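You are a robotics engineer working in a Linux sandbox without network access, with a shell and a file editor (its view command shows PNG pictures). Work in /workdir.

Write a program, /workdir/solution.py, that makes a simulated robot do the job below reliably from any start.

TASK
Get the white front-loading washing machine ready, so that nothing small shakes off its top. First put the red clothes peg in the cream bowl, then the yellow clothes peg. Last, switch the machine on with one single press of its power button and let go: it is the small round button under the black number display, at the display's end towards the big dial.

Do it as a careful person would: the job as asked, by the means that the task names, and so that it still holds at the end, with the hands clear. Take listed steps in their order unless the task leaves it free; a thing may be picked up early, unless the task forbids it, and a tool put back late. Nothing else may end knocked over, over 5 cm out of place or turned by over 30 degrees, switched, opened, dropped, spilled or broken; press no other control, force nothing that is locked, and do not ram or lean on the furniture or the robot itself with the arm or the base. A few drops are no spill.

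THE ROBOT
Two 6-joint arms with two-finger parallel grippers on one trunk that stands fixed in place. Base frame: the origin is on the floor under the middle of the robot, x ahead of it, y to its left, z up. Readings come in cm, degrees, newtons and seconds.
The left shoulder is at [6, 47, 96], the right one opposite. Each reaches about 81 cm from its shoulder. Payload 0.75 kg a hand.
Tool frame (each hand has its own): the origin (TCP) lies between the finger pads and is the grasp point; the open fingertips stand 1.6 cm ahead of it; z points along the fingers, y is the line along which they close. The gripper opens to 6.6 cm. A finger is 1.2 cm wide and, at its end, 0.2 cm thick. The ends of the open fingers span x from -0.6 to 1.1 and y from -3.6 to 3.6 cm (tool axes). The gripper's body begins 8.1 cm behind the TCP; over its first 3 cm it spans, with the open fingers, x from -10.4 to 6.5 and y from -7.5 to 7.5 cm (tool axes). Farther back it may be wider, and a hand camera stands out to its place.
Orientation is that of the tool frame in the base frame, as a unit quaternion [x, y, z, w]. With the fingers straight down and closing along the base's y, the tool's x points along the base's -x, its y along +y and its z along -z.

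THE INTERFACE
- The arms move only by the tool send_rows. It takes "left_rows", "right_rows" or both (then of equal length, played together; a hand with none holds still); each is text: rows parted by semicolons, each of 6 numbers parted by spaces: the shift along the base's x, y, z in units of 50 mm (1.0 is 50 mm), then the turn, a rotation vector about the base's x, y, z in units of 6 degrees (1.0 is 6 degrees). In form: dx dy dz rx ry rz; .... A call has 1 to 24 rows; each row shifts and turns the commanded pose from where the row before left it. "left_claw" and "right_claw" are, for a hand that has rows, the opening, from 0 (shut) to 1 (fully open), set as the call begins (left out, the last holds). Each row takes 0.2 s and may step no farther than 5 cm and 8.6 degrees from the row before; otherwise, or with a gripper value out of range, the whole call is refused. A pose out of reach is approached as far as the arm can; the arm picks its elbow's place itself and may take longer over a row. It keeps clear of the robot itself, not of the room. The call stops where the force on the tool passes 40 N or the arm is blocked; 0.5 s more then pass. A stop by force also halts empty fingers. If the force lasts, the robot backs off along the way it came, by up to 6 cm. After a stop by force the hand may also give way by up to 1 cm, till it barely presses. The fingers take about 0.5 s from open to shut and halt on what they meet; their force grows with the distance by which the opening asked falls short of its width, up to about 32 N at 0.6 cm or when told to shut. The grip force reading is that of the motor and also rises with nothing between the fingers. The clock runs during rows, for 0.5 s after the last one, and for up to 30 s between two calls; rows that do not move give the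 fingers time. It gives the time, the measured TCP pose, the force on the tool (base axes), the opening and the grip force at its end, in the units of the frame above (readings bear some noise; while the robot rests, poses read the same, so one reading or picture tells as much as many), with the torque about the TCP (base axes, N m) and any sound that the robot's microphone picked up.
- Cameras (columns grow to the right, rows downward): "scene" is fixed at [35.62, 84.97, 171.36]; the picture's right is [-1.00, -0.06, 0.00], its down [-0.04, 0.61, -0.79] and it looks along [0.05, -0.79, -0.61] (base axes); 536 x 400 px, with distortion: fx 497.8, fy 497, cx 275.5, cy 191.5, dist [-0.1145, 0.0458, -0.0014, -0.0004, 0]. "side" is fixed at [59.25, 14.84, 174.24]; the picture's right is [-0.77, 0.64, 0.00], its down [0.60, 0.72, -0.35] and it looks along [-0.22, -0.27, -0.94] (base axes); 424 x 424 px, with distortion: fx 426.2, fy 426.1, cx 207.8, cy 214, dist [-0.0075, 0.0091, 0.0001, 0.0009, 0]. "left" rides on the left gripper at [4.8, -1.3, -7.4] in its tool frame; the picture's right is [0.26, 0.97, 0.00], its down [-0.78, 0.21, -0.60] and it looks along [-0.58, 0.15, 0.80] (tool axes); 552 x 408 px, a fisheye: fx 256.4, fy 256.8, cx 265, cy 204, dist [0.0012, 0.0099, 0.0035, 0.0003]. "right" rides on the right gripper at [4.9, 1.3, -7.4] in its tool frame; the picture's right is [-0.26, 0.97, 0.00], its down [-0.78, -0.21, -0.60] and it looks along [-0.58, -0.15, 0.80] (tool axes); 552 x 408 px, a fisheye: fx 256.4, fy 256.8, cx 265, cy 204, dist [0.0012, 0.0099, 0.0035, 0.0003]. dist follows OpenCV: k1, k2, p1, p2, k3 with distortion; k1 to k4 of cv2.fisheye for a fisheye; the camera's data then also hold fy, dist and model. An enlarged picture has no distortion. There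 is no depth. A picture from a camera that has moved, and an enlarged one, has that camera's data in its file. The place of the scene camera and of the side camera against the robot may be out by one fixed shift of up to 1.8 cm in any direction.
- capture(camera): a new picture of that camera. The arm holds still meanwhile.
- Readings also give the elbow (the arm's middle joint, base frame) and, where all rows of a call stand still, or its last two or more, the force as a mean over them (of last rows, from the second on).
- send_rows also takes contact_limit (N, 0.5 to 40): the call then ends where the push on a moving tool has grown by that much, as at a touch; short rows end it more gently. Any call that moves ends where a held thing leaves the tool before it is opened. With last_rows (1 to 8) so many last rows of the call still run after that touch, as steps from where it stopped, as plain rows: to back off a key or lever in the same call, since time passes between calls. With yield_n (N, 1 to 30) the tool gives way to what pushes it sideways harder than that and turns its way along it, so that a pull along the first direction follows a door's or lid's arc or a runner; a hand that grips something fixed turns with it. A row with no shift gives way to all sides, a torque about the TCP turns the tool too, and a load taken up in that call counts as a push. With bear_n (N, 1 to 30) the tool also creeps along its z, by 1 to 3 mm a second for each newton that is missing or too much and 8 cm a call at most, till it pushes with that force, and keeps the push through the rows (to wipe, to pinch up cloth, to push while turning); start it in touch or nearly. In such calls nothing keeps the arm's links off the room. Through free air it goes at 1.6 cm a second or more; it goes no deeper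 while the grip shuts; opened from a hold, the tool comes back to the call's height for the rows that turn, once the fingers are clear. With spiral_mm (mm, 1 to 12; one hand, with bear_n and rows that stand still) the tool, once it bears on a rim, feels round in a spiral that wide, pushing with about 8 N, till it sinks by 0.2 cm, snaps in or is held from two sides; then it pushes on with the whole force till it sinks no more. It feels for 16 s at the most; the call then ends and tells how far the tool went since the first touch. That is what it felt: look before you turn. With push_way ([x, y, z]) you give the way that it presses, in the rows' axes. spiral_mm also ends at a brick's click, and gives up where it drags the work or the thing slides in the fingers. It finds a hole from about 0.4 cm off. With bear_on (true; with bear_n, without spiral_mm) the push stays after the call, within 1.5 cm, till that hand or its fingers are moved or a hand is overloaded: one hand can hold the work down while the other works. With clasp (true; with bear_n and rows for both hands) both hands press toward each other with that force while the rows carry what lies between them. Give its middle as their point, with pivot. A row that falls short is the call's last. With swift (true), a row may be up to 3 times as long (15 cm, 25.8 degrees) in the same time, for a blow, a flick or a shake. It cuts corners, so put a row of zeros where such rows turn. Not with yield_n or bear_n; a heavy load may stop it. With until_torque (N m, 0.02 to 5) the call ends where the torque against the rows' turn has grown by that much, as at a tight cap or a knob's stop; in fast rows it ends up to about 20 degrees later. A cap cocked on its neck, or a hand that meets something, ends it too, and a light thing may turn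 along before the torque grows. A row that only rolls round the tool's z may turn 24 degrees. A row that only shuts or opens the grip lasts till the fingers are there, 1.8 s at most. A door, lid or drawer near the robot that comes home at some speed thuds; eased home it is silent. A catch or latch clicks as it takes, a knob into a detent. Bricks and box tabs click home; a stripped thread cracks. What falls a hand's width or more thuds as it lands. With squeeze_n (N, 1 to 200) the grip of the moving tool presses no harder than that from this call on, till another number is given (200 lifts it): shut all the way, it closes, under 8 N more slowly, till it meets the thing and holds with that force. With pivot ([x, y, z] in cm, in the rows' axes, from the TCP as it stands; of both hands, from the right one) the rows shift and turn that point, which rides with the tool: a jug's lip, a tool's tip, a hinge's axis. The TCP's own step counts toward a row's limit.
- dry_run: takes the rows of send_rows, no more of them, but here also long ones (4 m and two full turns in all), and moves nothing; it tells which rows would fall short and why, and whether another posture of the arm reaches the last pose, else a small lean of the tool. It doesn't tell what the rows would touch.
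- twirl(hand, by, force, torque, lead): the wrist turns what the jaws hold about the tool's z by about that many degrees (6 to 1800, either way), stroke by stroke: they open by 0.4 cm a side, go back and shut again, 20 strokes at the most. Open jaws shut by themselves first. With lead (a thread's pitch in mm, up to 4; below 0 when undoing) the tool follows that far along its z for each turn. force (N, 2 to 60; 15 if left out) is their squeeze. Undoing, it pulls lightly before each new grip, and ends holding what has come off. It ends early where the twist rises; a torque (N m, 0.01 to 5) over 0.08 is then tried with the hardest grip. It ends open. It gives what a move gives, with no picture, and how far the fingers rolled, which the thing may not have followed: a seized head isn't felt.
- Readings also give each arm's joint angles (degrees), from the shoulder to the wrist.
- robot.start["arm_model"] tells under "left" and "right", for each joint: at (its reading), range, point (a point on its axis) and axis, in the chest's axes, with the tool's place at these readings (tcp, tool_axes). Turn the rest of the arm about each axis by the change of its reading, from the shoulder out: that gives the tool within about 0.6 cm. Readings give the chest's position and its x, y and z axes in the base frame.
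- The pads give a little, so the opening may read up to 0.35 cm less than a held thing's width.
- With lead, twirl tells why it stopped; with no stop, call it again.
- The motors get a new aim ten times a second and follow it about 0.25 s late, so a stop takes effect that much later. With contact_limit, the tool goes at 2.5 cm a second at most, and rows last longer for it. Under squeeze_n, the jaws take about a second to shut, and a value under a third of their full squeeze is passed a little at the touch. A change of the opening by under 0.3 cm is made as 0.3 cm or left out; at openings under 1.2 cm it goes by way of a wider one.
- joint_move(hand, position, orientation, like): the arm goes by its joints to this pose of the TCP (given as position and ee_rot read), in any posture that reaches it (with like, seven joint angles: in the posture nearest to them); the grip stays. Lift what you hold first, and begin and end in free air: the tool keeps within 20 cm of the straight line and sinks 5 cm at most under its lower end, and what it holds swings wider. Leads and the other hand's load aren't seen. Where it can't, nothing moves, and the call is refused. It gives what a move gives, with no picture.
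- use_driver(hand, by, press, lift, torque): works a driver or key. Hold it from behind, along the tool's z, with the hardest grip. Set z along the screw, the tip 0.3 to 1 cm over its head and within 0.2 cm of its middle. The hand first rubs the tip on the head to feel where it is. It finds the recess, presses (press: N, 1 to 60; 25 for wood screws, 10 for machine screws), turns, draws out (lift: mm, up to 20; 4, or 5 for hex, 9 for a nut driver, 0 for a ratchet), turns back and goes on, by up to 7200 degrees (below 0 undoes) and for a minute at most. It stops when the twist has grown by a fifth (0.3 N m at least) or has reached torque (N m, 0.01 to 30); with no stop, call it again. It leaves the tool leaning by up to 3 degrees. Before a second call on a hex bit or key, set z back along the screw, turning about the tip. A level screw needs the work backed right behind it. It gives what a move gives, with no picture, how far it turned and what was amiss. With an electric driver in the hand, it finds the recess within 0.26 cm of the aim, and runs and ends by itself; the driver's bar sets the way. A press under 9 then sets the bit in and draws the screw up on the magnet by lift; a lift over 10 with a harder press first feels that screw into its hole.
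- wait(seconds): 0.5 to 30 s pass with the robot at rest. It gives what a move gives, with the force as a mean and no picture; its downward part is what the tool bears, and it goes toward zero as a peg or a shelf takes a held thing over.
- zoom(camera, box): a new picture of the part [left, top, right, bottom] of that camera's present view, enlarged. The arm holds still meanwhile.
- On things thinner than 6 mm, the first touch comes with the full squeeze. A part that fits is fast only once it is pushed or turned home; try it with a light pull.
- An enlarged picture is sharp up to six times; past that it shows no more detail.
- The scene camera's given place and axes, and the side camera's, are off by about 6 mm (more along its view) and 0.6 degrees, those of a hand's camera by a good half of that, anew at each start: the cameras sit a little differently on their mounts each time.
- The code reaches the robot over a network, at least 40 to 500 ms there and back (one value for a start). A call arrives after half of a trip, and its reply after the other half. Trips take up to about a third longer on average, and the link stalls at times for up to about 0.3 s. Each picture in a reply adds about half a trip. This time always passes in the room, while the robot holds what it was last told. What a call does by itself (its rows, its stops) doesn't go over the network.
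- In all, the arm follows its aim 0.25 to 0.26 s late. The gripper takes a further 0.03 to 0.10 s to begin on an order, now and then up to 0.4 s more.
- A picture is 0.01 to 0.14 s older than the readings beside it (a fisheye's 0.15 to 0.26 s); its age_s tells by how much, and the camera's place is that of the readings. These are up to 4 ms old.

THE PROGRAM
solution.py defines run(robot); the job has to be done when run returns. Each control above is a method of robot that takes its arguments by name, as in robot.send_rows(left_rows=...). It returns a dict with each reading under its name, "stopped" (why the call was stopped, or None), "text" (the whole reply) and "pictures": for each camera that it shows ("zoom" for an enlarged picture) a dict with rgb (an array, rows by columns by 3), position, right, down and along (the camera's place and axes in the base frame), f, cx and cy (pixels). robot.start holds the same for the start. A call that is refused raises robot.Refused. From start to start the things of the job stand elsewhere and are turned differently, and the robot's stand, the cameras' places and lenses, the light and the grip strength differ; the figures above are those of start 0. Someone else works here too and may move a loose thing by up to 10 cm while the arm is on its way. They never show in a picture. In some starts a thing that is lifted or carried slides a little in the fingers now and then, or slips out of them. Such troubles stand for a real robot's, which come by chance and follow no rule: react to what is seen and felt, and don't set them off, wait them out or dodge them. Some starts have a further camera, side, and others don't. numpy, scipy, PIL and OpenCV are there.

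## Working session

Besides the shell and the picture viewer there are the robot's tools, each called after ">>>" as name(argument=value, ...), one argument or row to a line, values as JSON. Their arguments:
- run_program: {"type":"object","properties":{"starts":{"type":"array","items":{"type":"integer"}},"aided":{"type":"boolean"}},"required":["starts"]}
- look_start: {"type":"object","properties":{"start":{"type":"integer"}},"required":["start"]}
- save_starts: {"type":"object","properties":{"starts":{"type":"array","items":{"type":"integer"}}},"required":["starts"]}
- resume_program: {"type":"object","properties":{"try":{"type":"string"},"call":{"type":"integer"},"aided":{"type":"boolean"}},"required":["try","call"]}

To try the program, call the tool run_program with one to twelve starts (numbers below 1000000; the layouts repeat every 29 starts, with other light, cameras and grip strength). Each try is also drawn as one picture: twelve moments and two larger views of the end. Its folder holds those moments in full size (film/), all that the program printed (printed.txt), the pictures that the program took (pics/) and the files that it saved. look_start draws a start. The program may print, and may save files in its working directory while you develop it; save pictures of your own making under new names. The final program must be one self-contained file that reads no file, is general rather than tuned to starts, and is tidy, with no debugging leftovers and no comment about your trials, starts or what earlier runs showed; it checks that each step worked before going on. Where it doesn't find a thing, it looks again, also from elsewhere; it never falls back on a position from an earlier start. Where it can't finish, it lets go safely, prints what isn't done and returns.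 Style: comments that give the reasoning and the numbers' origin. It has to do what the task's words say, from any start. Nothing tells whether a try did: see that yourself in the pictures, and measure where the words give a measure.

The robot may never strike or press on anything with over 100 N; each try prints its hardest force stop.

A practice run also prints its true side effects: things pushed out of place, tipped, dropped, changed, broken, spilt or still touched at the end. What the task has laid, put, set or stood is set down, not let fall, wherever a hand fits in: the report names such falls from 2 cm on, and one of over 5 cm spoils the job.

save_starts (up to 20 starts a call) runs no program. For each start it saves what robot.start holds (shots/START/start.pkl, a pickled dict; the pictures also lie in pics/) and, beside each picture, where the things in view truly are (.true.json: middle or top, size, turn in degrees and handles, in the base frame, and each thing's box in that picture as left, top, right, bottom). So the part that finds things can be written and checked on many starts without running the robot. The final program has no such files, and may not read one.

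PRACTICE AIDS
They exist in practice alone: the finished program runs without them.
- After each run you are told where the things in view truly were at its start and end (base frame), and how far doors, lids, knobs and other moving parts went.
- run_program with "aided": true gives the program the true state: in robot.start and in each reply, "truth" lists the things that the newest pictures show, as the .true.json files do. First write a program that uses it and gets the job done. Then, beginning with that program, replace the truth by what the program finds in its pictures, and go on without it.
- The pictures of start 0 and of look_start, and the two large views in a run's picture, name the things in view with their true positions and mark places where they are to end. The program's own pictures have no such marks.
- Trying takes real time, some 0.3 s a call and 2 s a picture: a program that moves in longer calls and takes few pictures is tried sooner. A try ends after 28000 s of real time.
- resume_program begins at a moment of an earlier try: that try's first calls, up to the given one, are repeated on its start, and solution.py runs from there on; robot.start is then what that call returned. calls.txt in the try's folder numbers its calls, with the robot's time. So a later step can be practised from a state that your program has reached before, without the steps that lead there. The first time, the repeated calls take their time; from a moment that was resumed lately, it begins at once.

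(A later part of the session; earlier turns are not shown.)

View /tmp/m_scene_0.png

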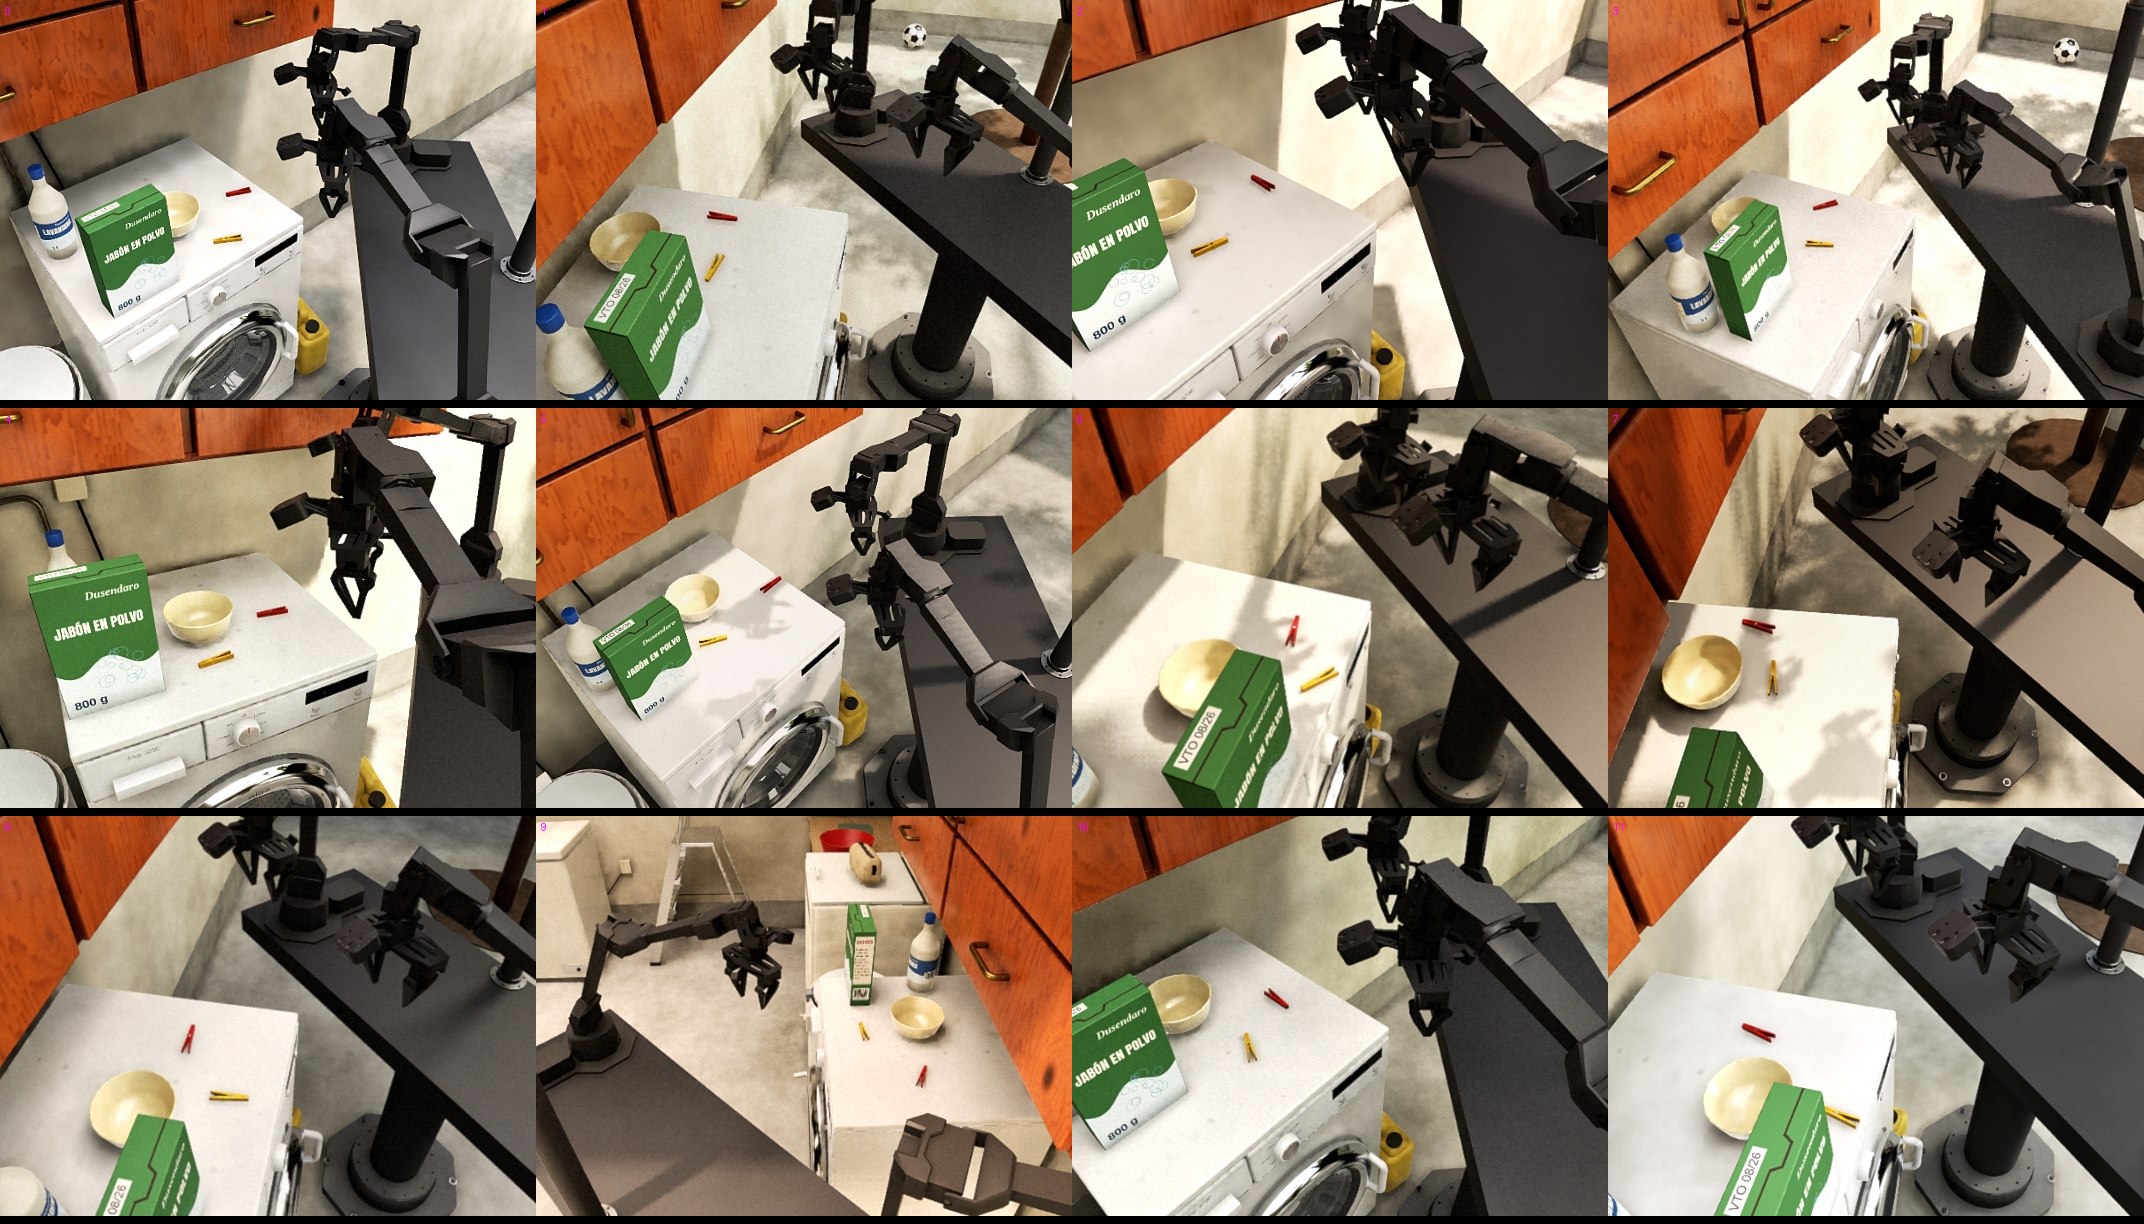

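View /tmp/m_scene_1.png

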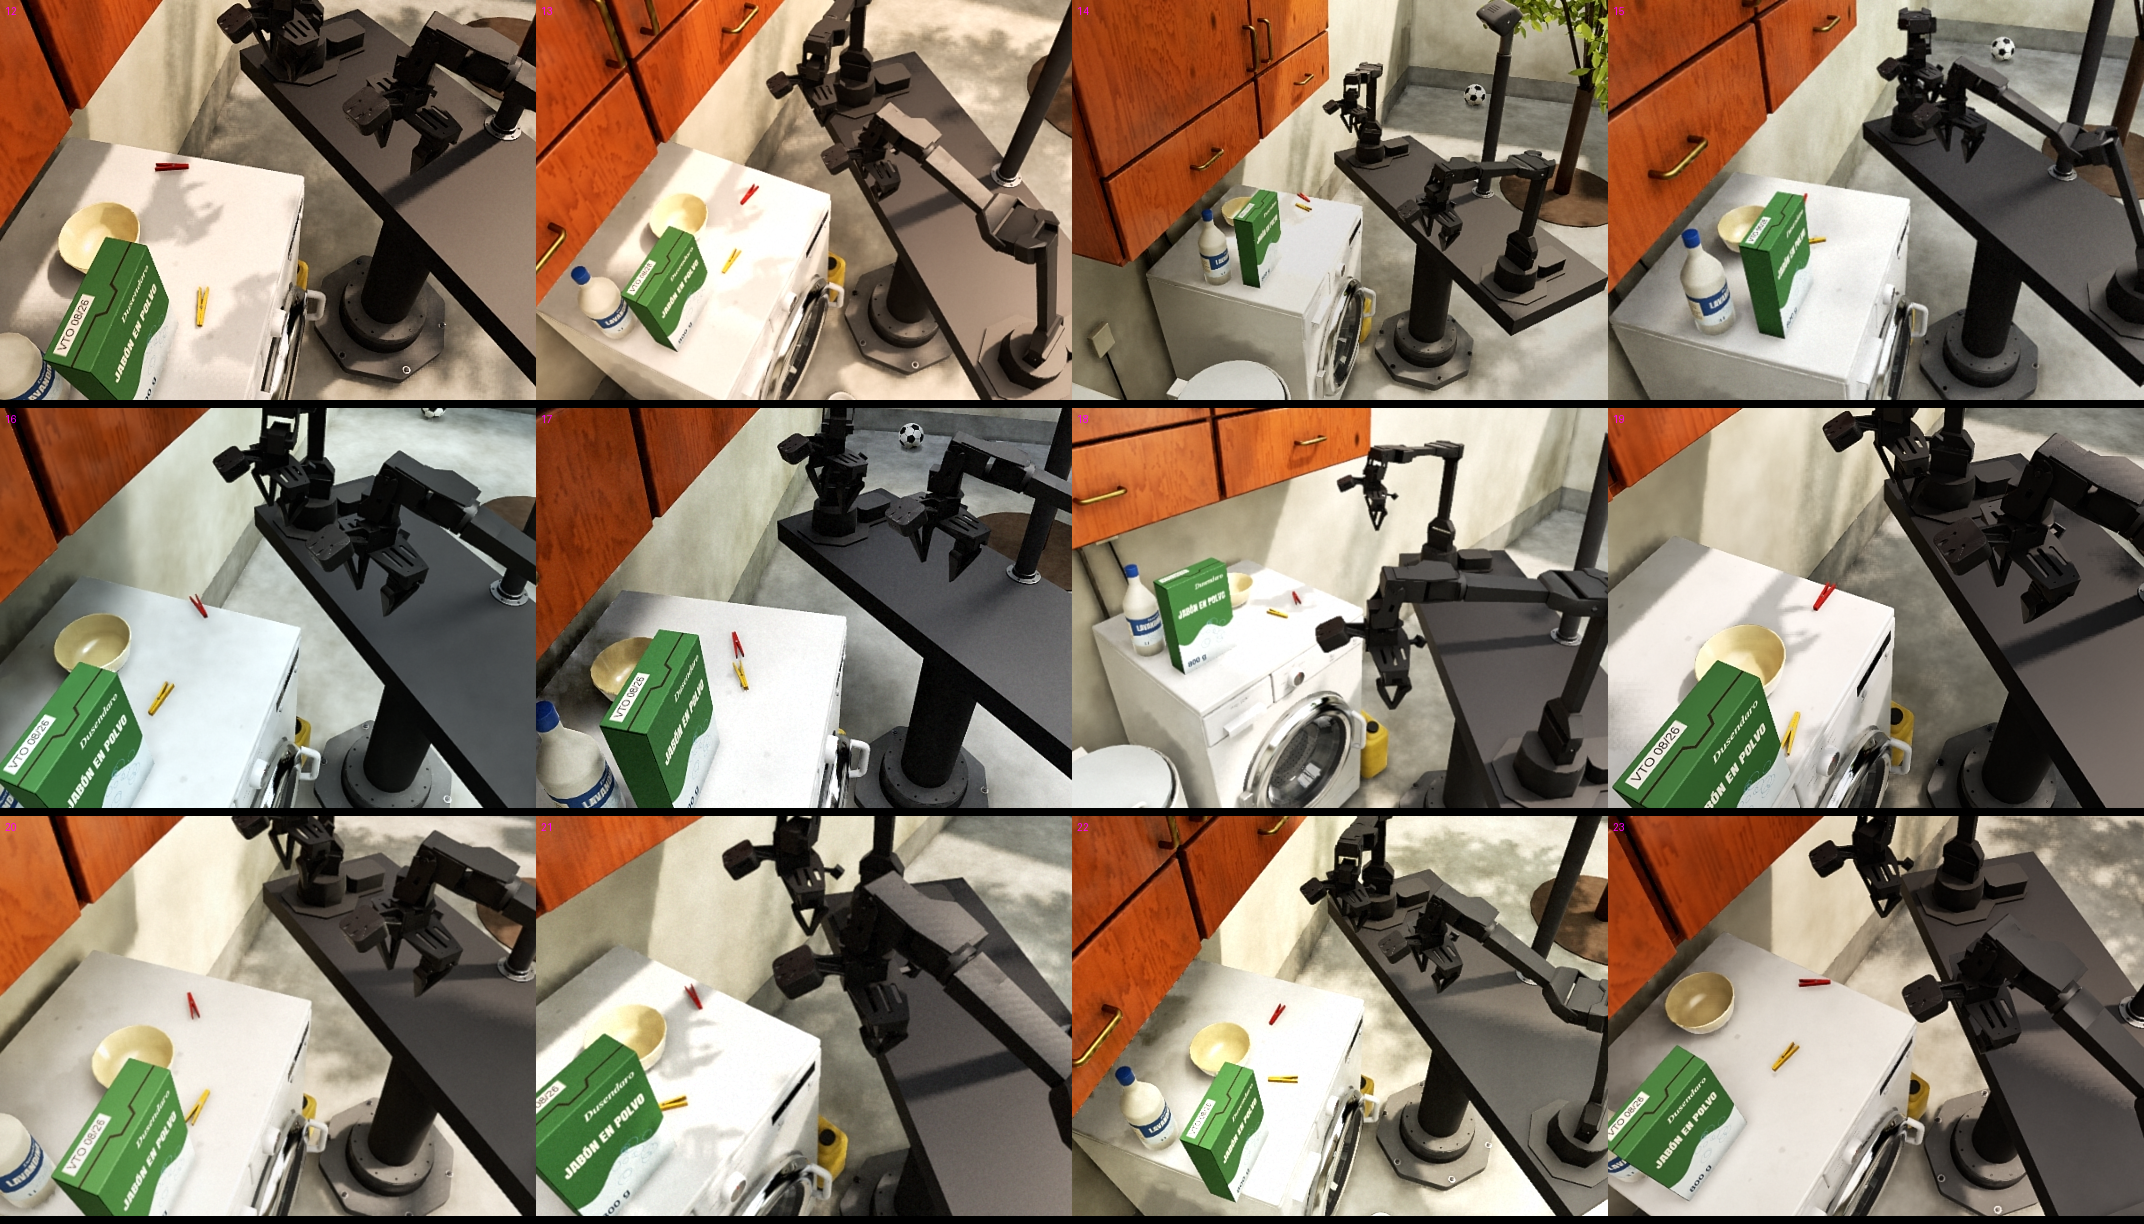

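View /tmp/m_side_0.png

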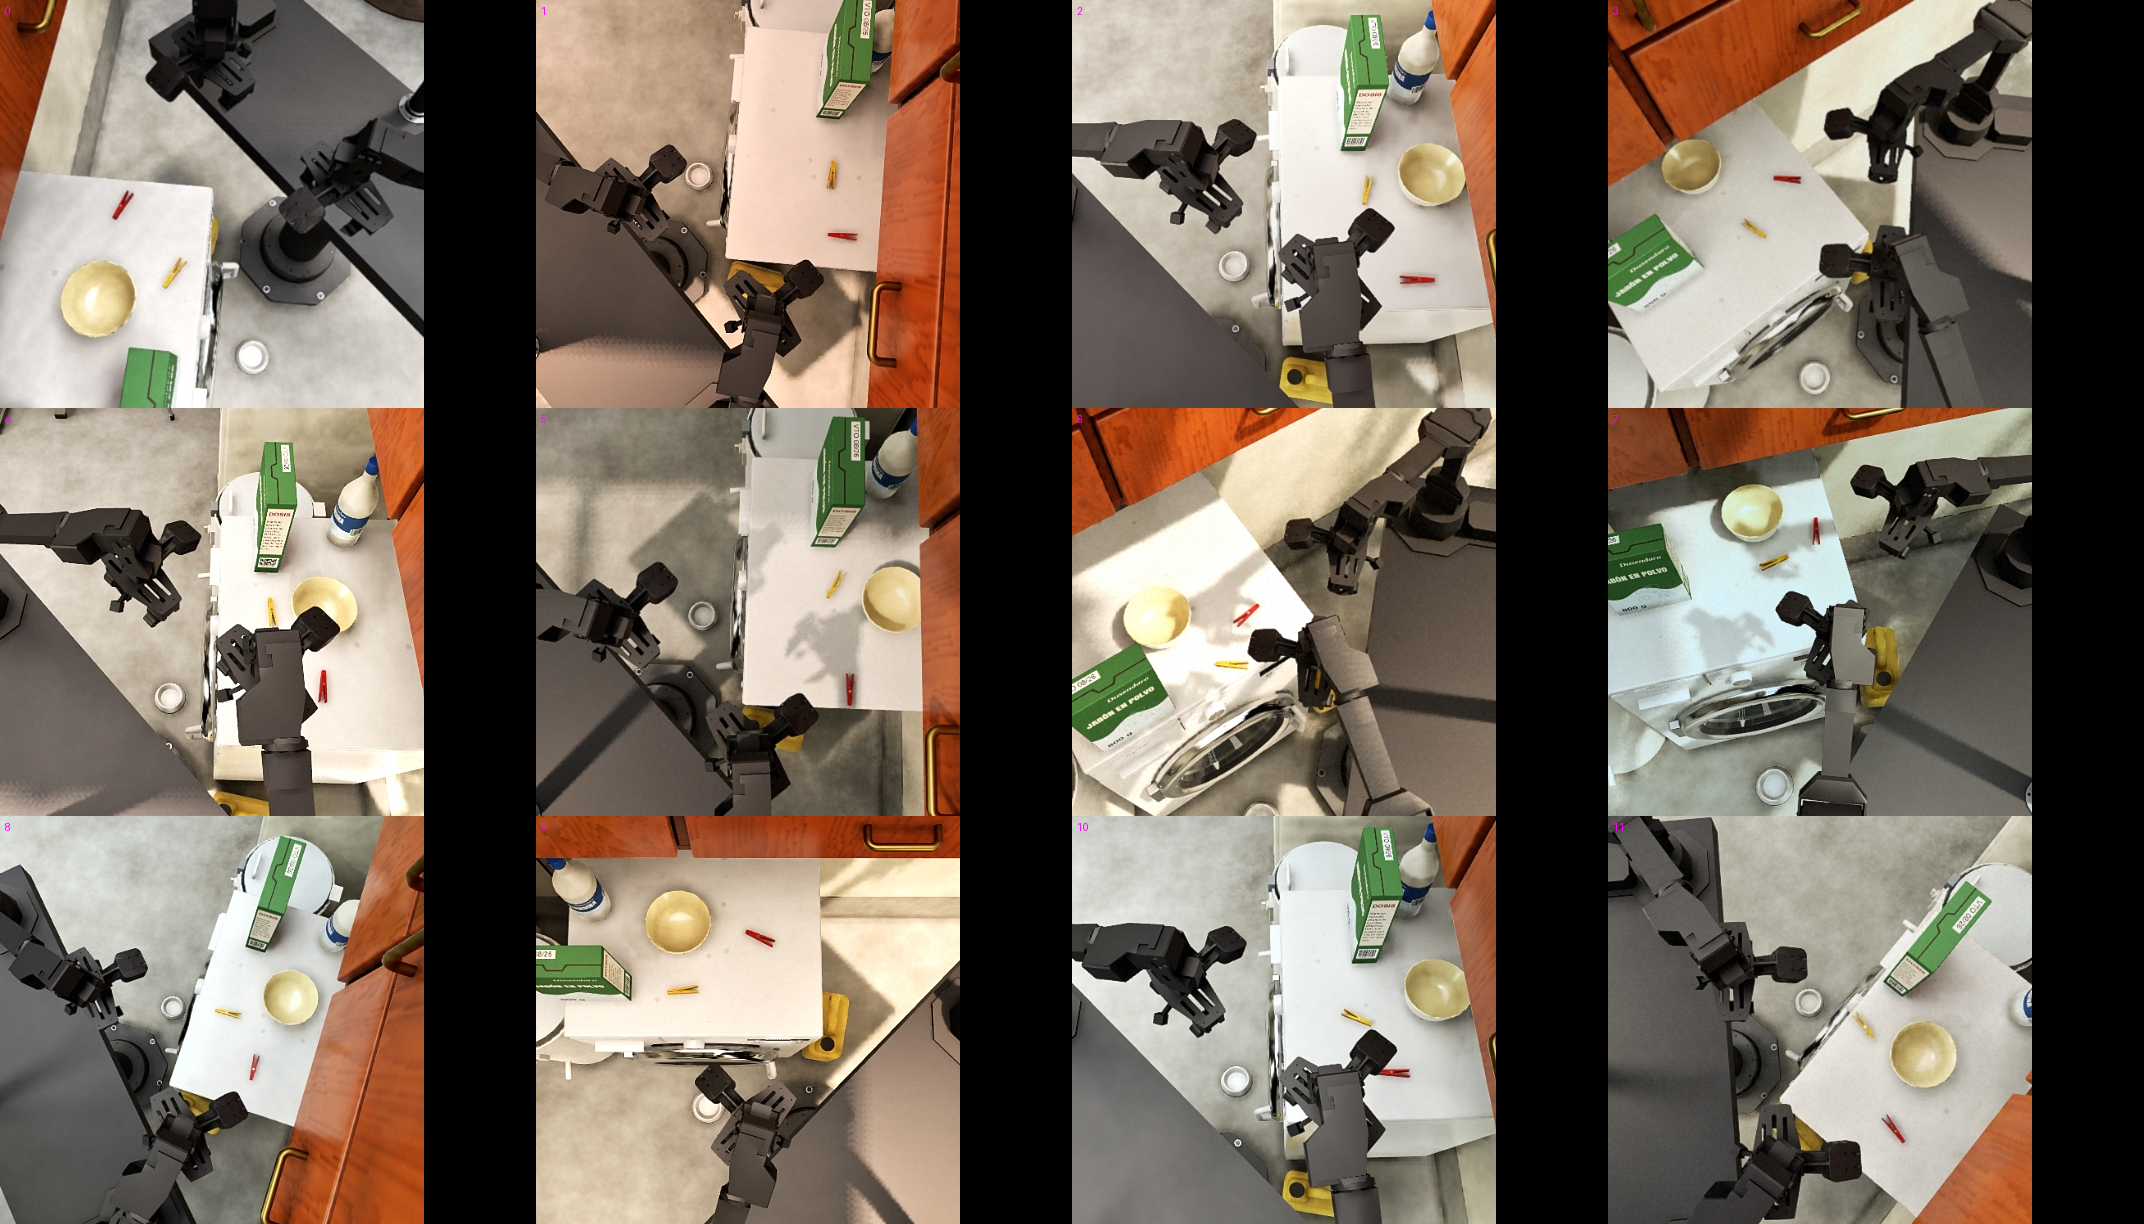

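View /tmp/m_left_0.png

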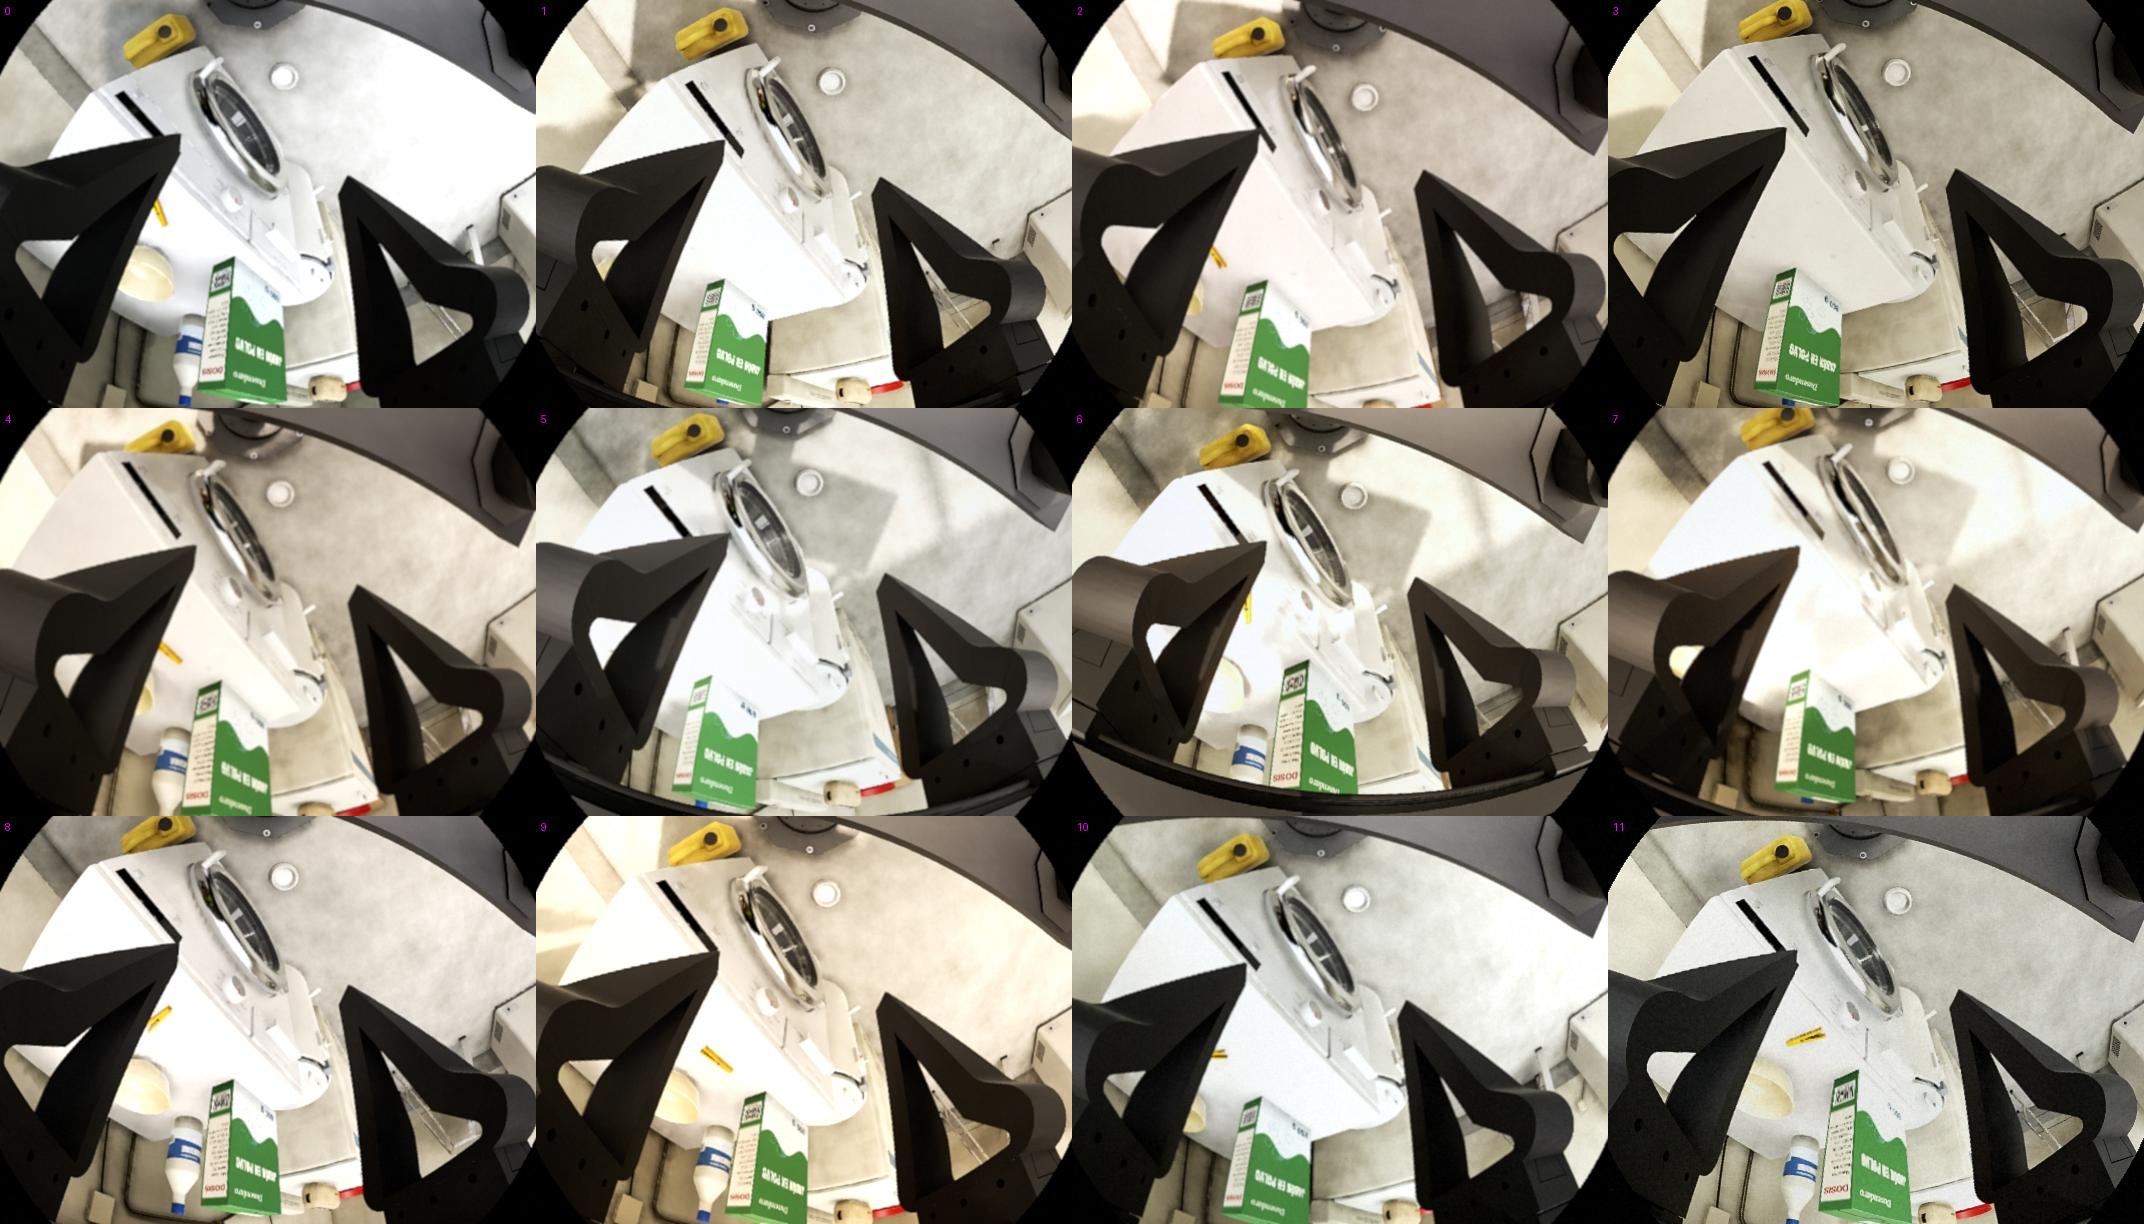

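View /tmp/m_right_0.png

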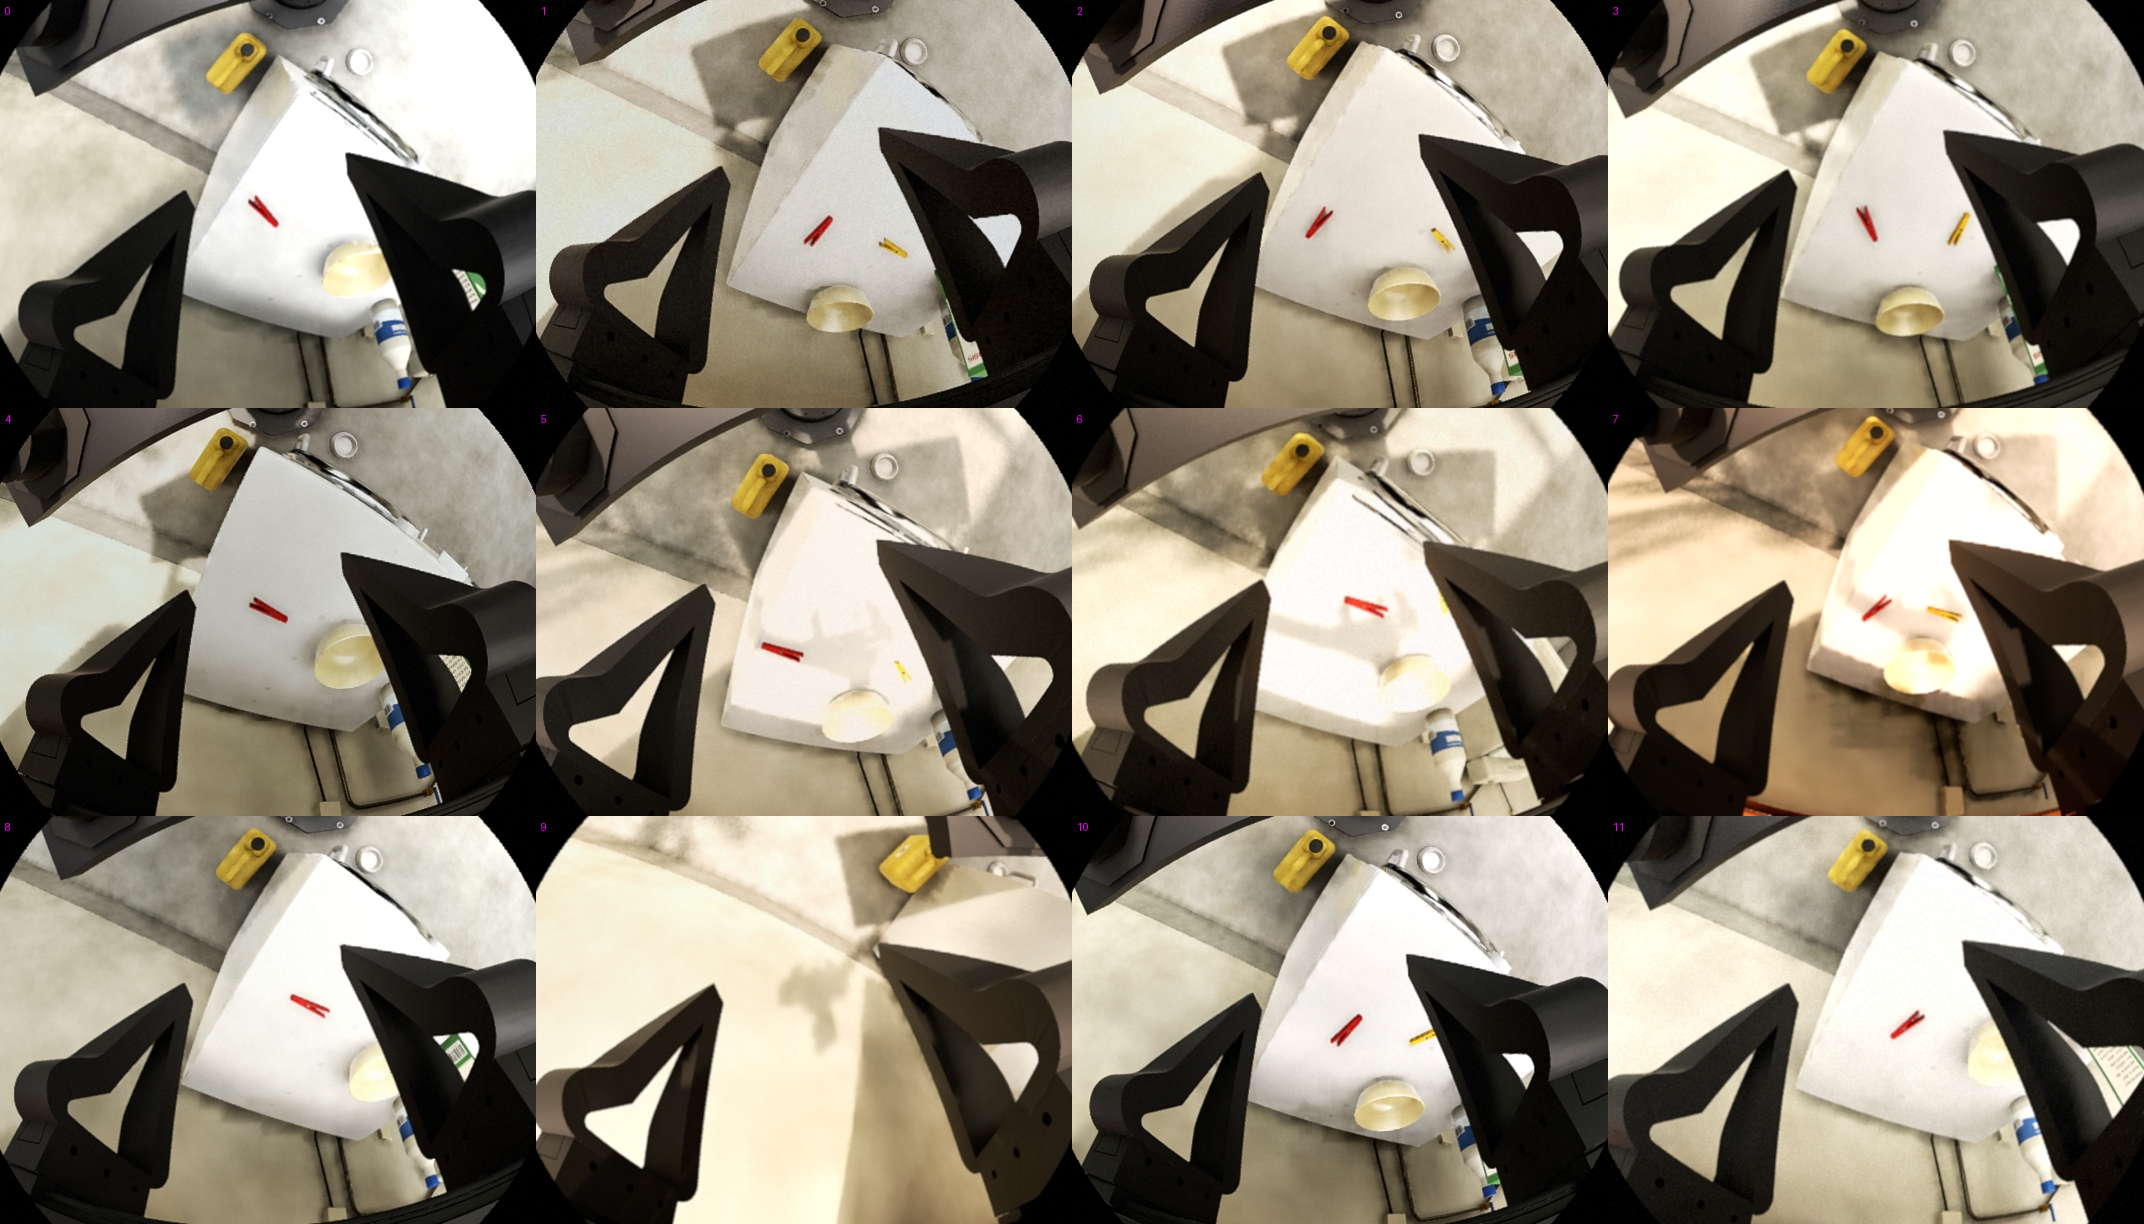

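```bash
mkdir -p /workdir/dev; cd /workdir/dev; cat > lib.py <<'E'
import json,glob,pickle,numpy as np,cv2
from PIL import Image
def load(s): return pickle.load(open(f'/workdir/shots/{s}/start.pkl','rb'))
def truth(s):
    th={}
    for f in glob.glob(f'/workdir/shots/{s}/pics/*.true.json'):
        for t in json.load(open(f))['things']:
            th[(t['name'],tuple(t['centre']))]=t
    return list(th.values())
def Rc(p): return np.array([p['right'],p['down'],p['along']],float).T
def proj(p,P):
    P=np.atleast_2d(np.asarray(P,float)); c=(P-np.asarray(p['position']))@Rc(p)
    fy=p.get('fy',p['f']); d=p.get('dist'); m=p.get('model')
    if m=='fisheye':
        r=np.hypot(c[:,0],c[:,1])+1e-12; t=np.arctan2(r,c[:,2]); td=t*(1+d[0]*t**2+d[1]*t**4+d[2]*t**6+d[3]*t**8)
        x,y=c[:,0]/r*td,c[:,1]/r*td
    else:
        x,y=c[:,0]/c[:,2],c[:,1]/c[:,2]
        if d is not None:
            r2=x*x+y*y;k=1+d[0]*r2+d[1]*r2**2+d[4]*r2**3
            x,y=x*k+2*d[2]*x*y+d[3]*(r2+2*x*x),y*k+d[2]*(r2+2*y*y)+2*d[3]*x*y
    return np.c_[x*p['f']+p['cx'],y*fy+p['cy']]
def rays(p,uv):
    uv=np.atleast_2d(np.asarray(uv,float)); fy=p.get('fy',p['f']); d=p.get('dist'); m=p.get('model')
    x=(uv[:,0]-p['cx'])/p['f']; y=(uv[:,1]-p['cy'])/fy
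    if m=='fisheye':
        td=np.hypot(x,y)+1e-12;t=td.copy()
        for _ in range(10): t=td/(1+d[0]*t**2+d[1]*t**4+d[2]*t**6+d[3]*t**8)
        c=np.c_[x/td*np.sin(t),y/td*np.sin(t),np.cos(t)]
    else:
        x0,y0=x.copy(),y.copy()
        if d is not None:
          for _ in range(10):
            r2=x*x+y*y;k=1+d[0]*r2+d[1]*r2**2+d[4]*r2**3
            x,y=(x0-2*d[2]*x*y-d[3]*(r2+2*x*x))/k,(y0-d[2]*(r2+2*y*y)-2*d[3]*x*y)/k
        c=np.c_[x,y,np.ones_like(x)];c/=np.linalg.norm(c,axis=1)[:,None]
    return c@Rc(p).T
def onz(p,uv,z):
    r=rays(p,uv);o=np.asarray(p['position']);return o+r*((z-o[2])/r[:,2])[:,None]
U=np.array([1,-1,0])/2**.5; V=np.array([1,1,0])/2**.5; Z=np.array([0,0,1.])
def button(s):
    for t in truth(s):
        if 'dial' in t['name']: return np.array(t['centre'])+[-10.35,-11.55,-1.6]
def M(s,u,v,z): return button(s)*[1,1,0]+u*U+v*V+z*Z
def loadpic(path):
    p=json.load(open(path[:-4]+'.json')); p['rgb']=np.array(Image.open(path).convert('RGB')); return p
E
cat > geo.py <<'E'
from lib import *
def line(im,p,A,B,col,k=3):
    P=np.linspace(A,B,30);uv=(proj(p,P)+.5)*k-.5
    ok=(P-p['position'])@p['along']>5
    uv=uv[ok]
    if len(uv)>1: cv2.polylines(im,[uv.round().astype(np.int32)],False,col,1,cv2.LINE_AA)
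out=[]
for s,cam in [(0,'scene'),(3,'scene'),(9,'scene'),(5,'side')]:
    d=load(s);p=d['pictures'][cam];k=2
    im=cv2.resize(p['rgb'],None,fx=k,fy=k,interpolation=cv2.INTER_CUBIC)
    m=lambda u,v,z:M(s,u,v,z)
    u0,u1,v0,v1=0.5,55,-14.5,45.5
    for A,B in [((u0,v0),(u0,v1)),((u0,v1),(u1,v1)),((u1,v1),(u1,v0)),((u1,v0),(u0,v0))]: line(im,p,m(*A,85),m(*B,85),(255,0,255),k)
    for z,c in [(122,(0,255,0))]:
        line(im,p,m(26,-45,z),m(26,80,z),c,k)
        line(im,p,m(26,-45,z),m(26,-45,z+20),c,k)
    for A,B in [((16,-60),(16,60))]: line(im,p,[*A,88],[*B,88],(0,255,255),k)
    c=np.zeros((848,1072,3),np.uint8);c[:im.shape[0],:im.shape[1]]=im;out.append(c)
Image.fromarray(np.vstack([np.hstack(out[:2]),np.hstack(out[2:])])).save('/tmp/a.png')
E
python3 geo.py
```

```text
(no output)
```

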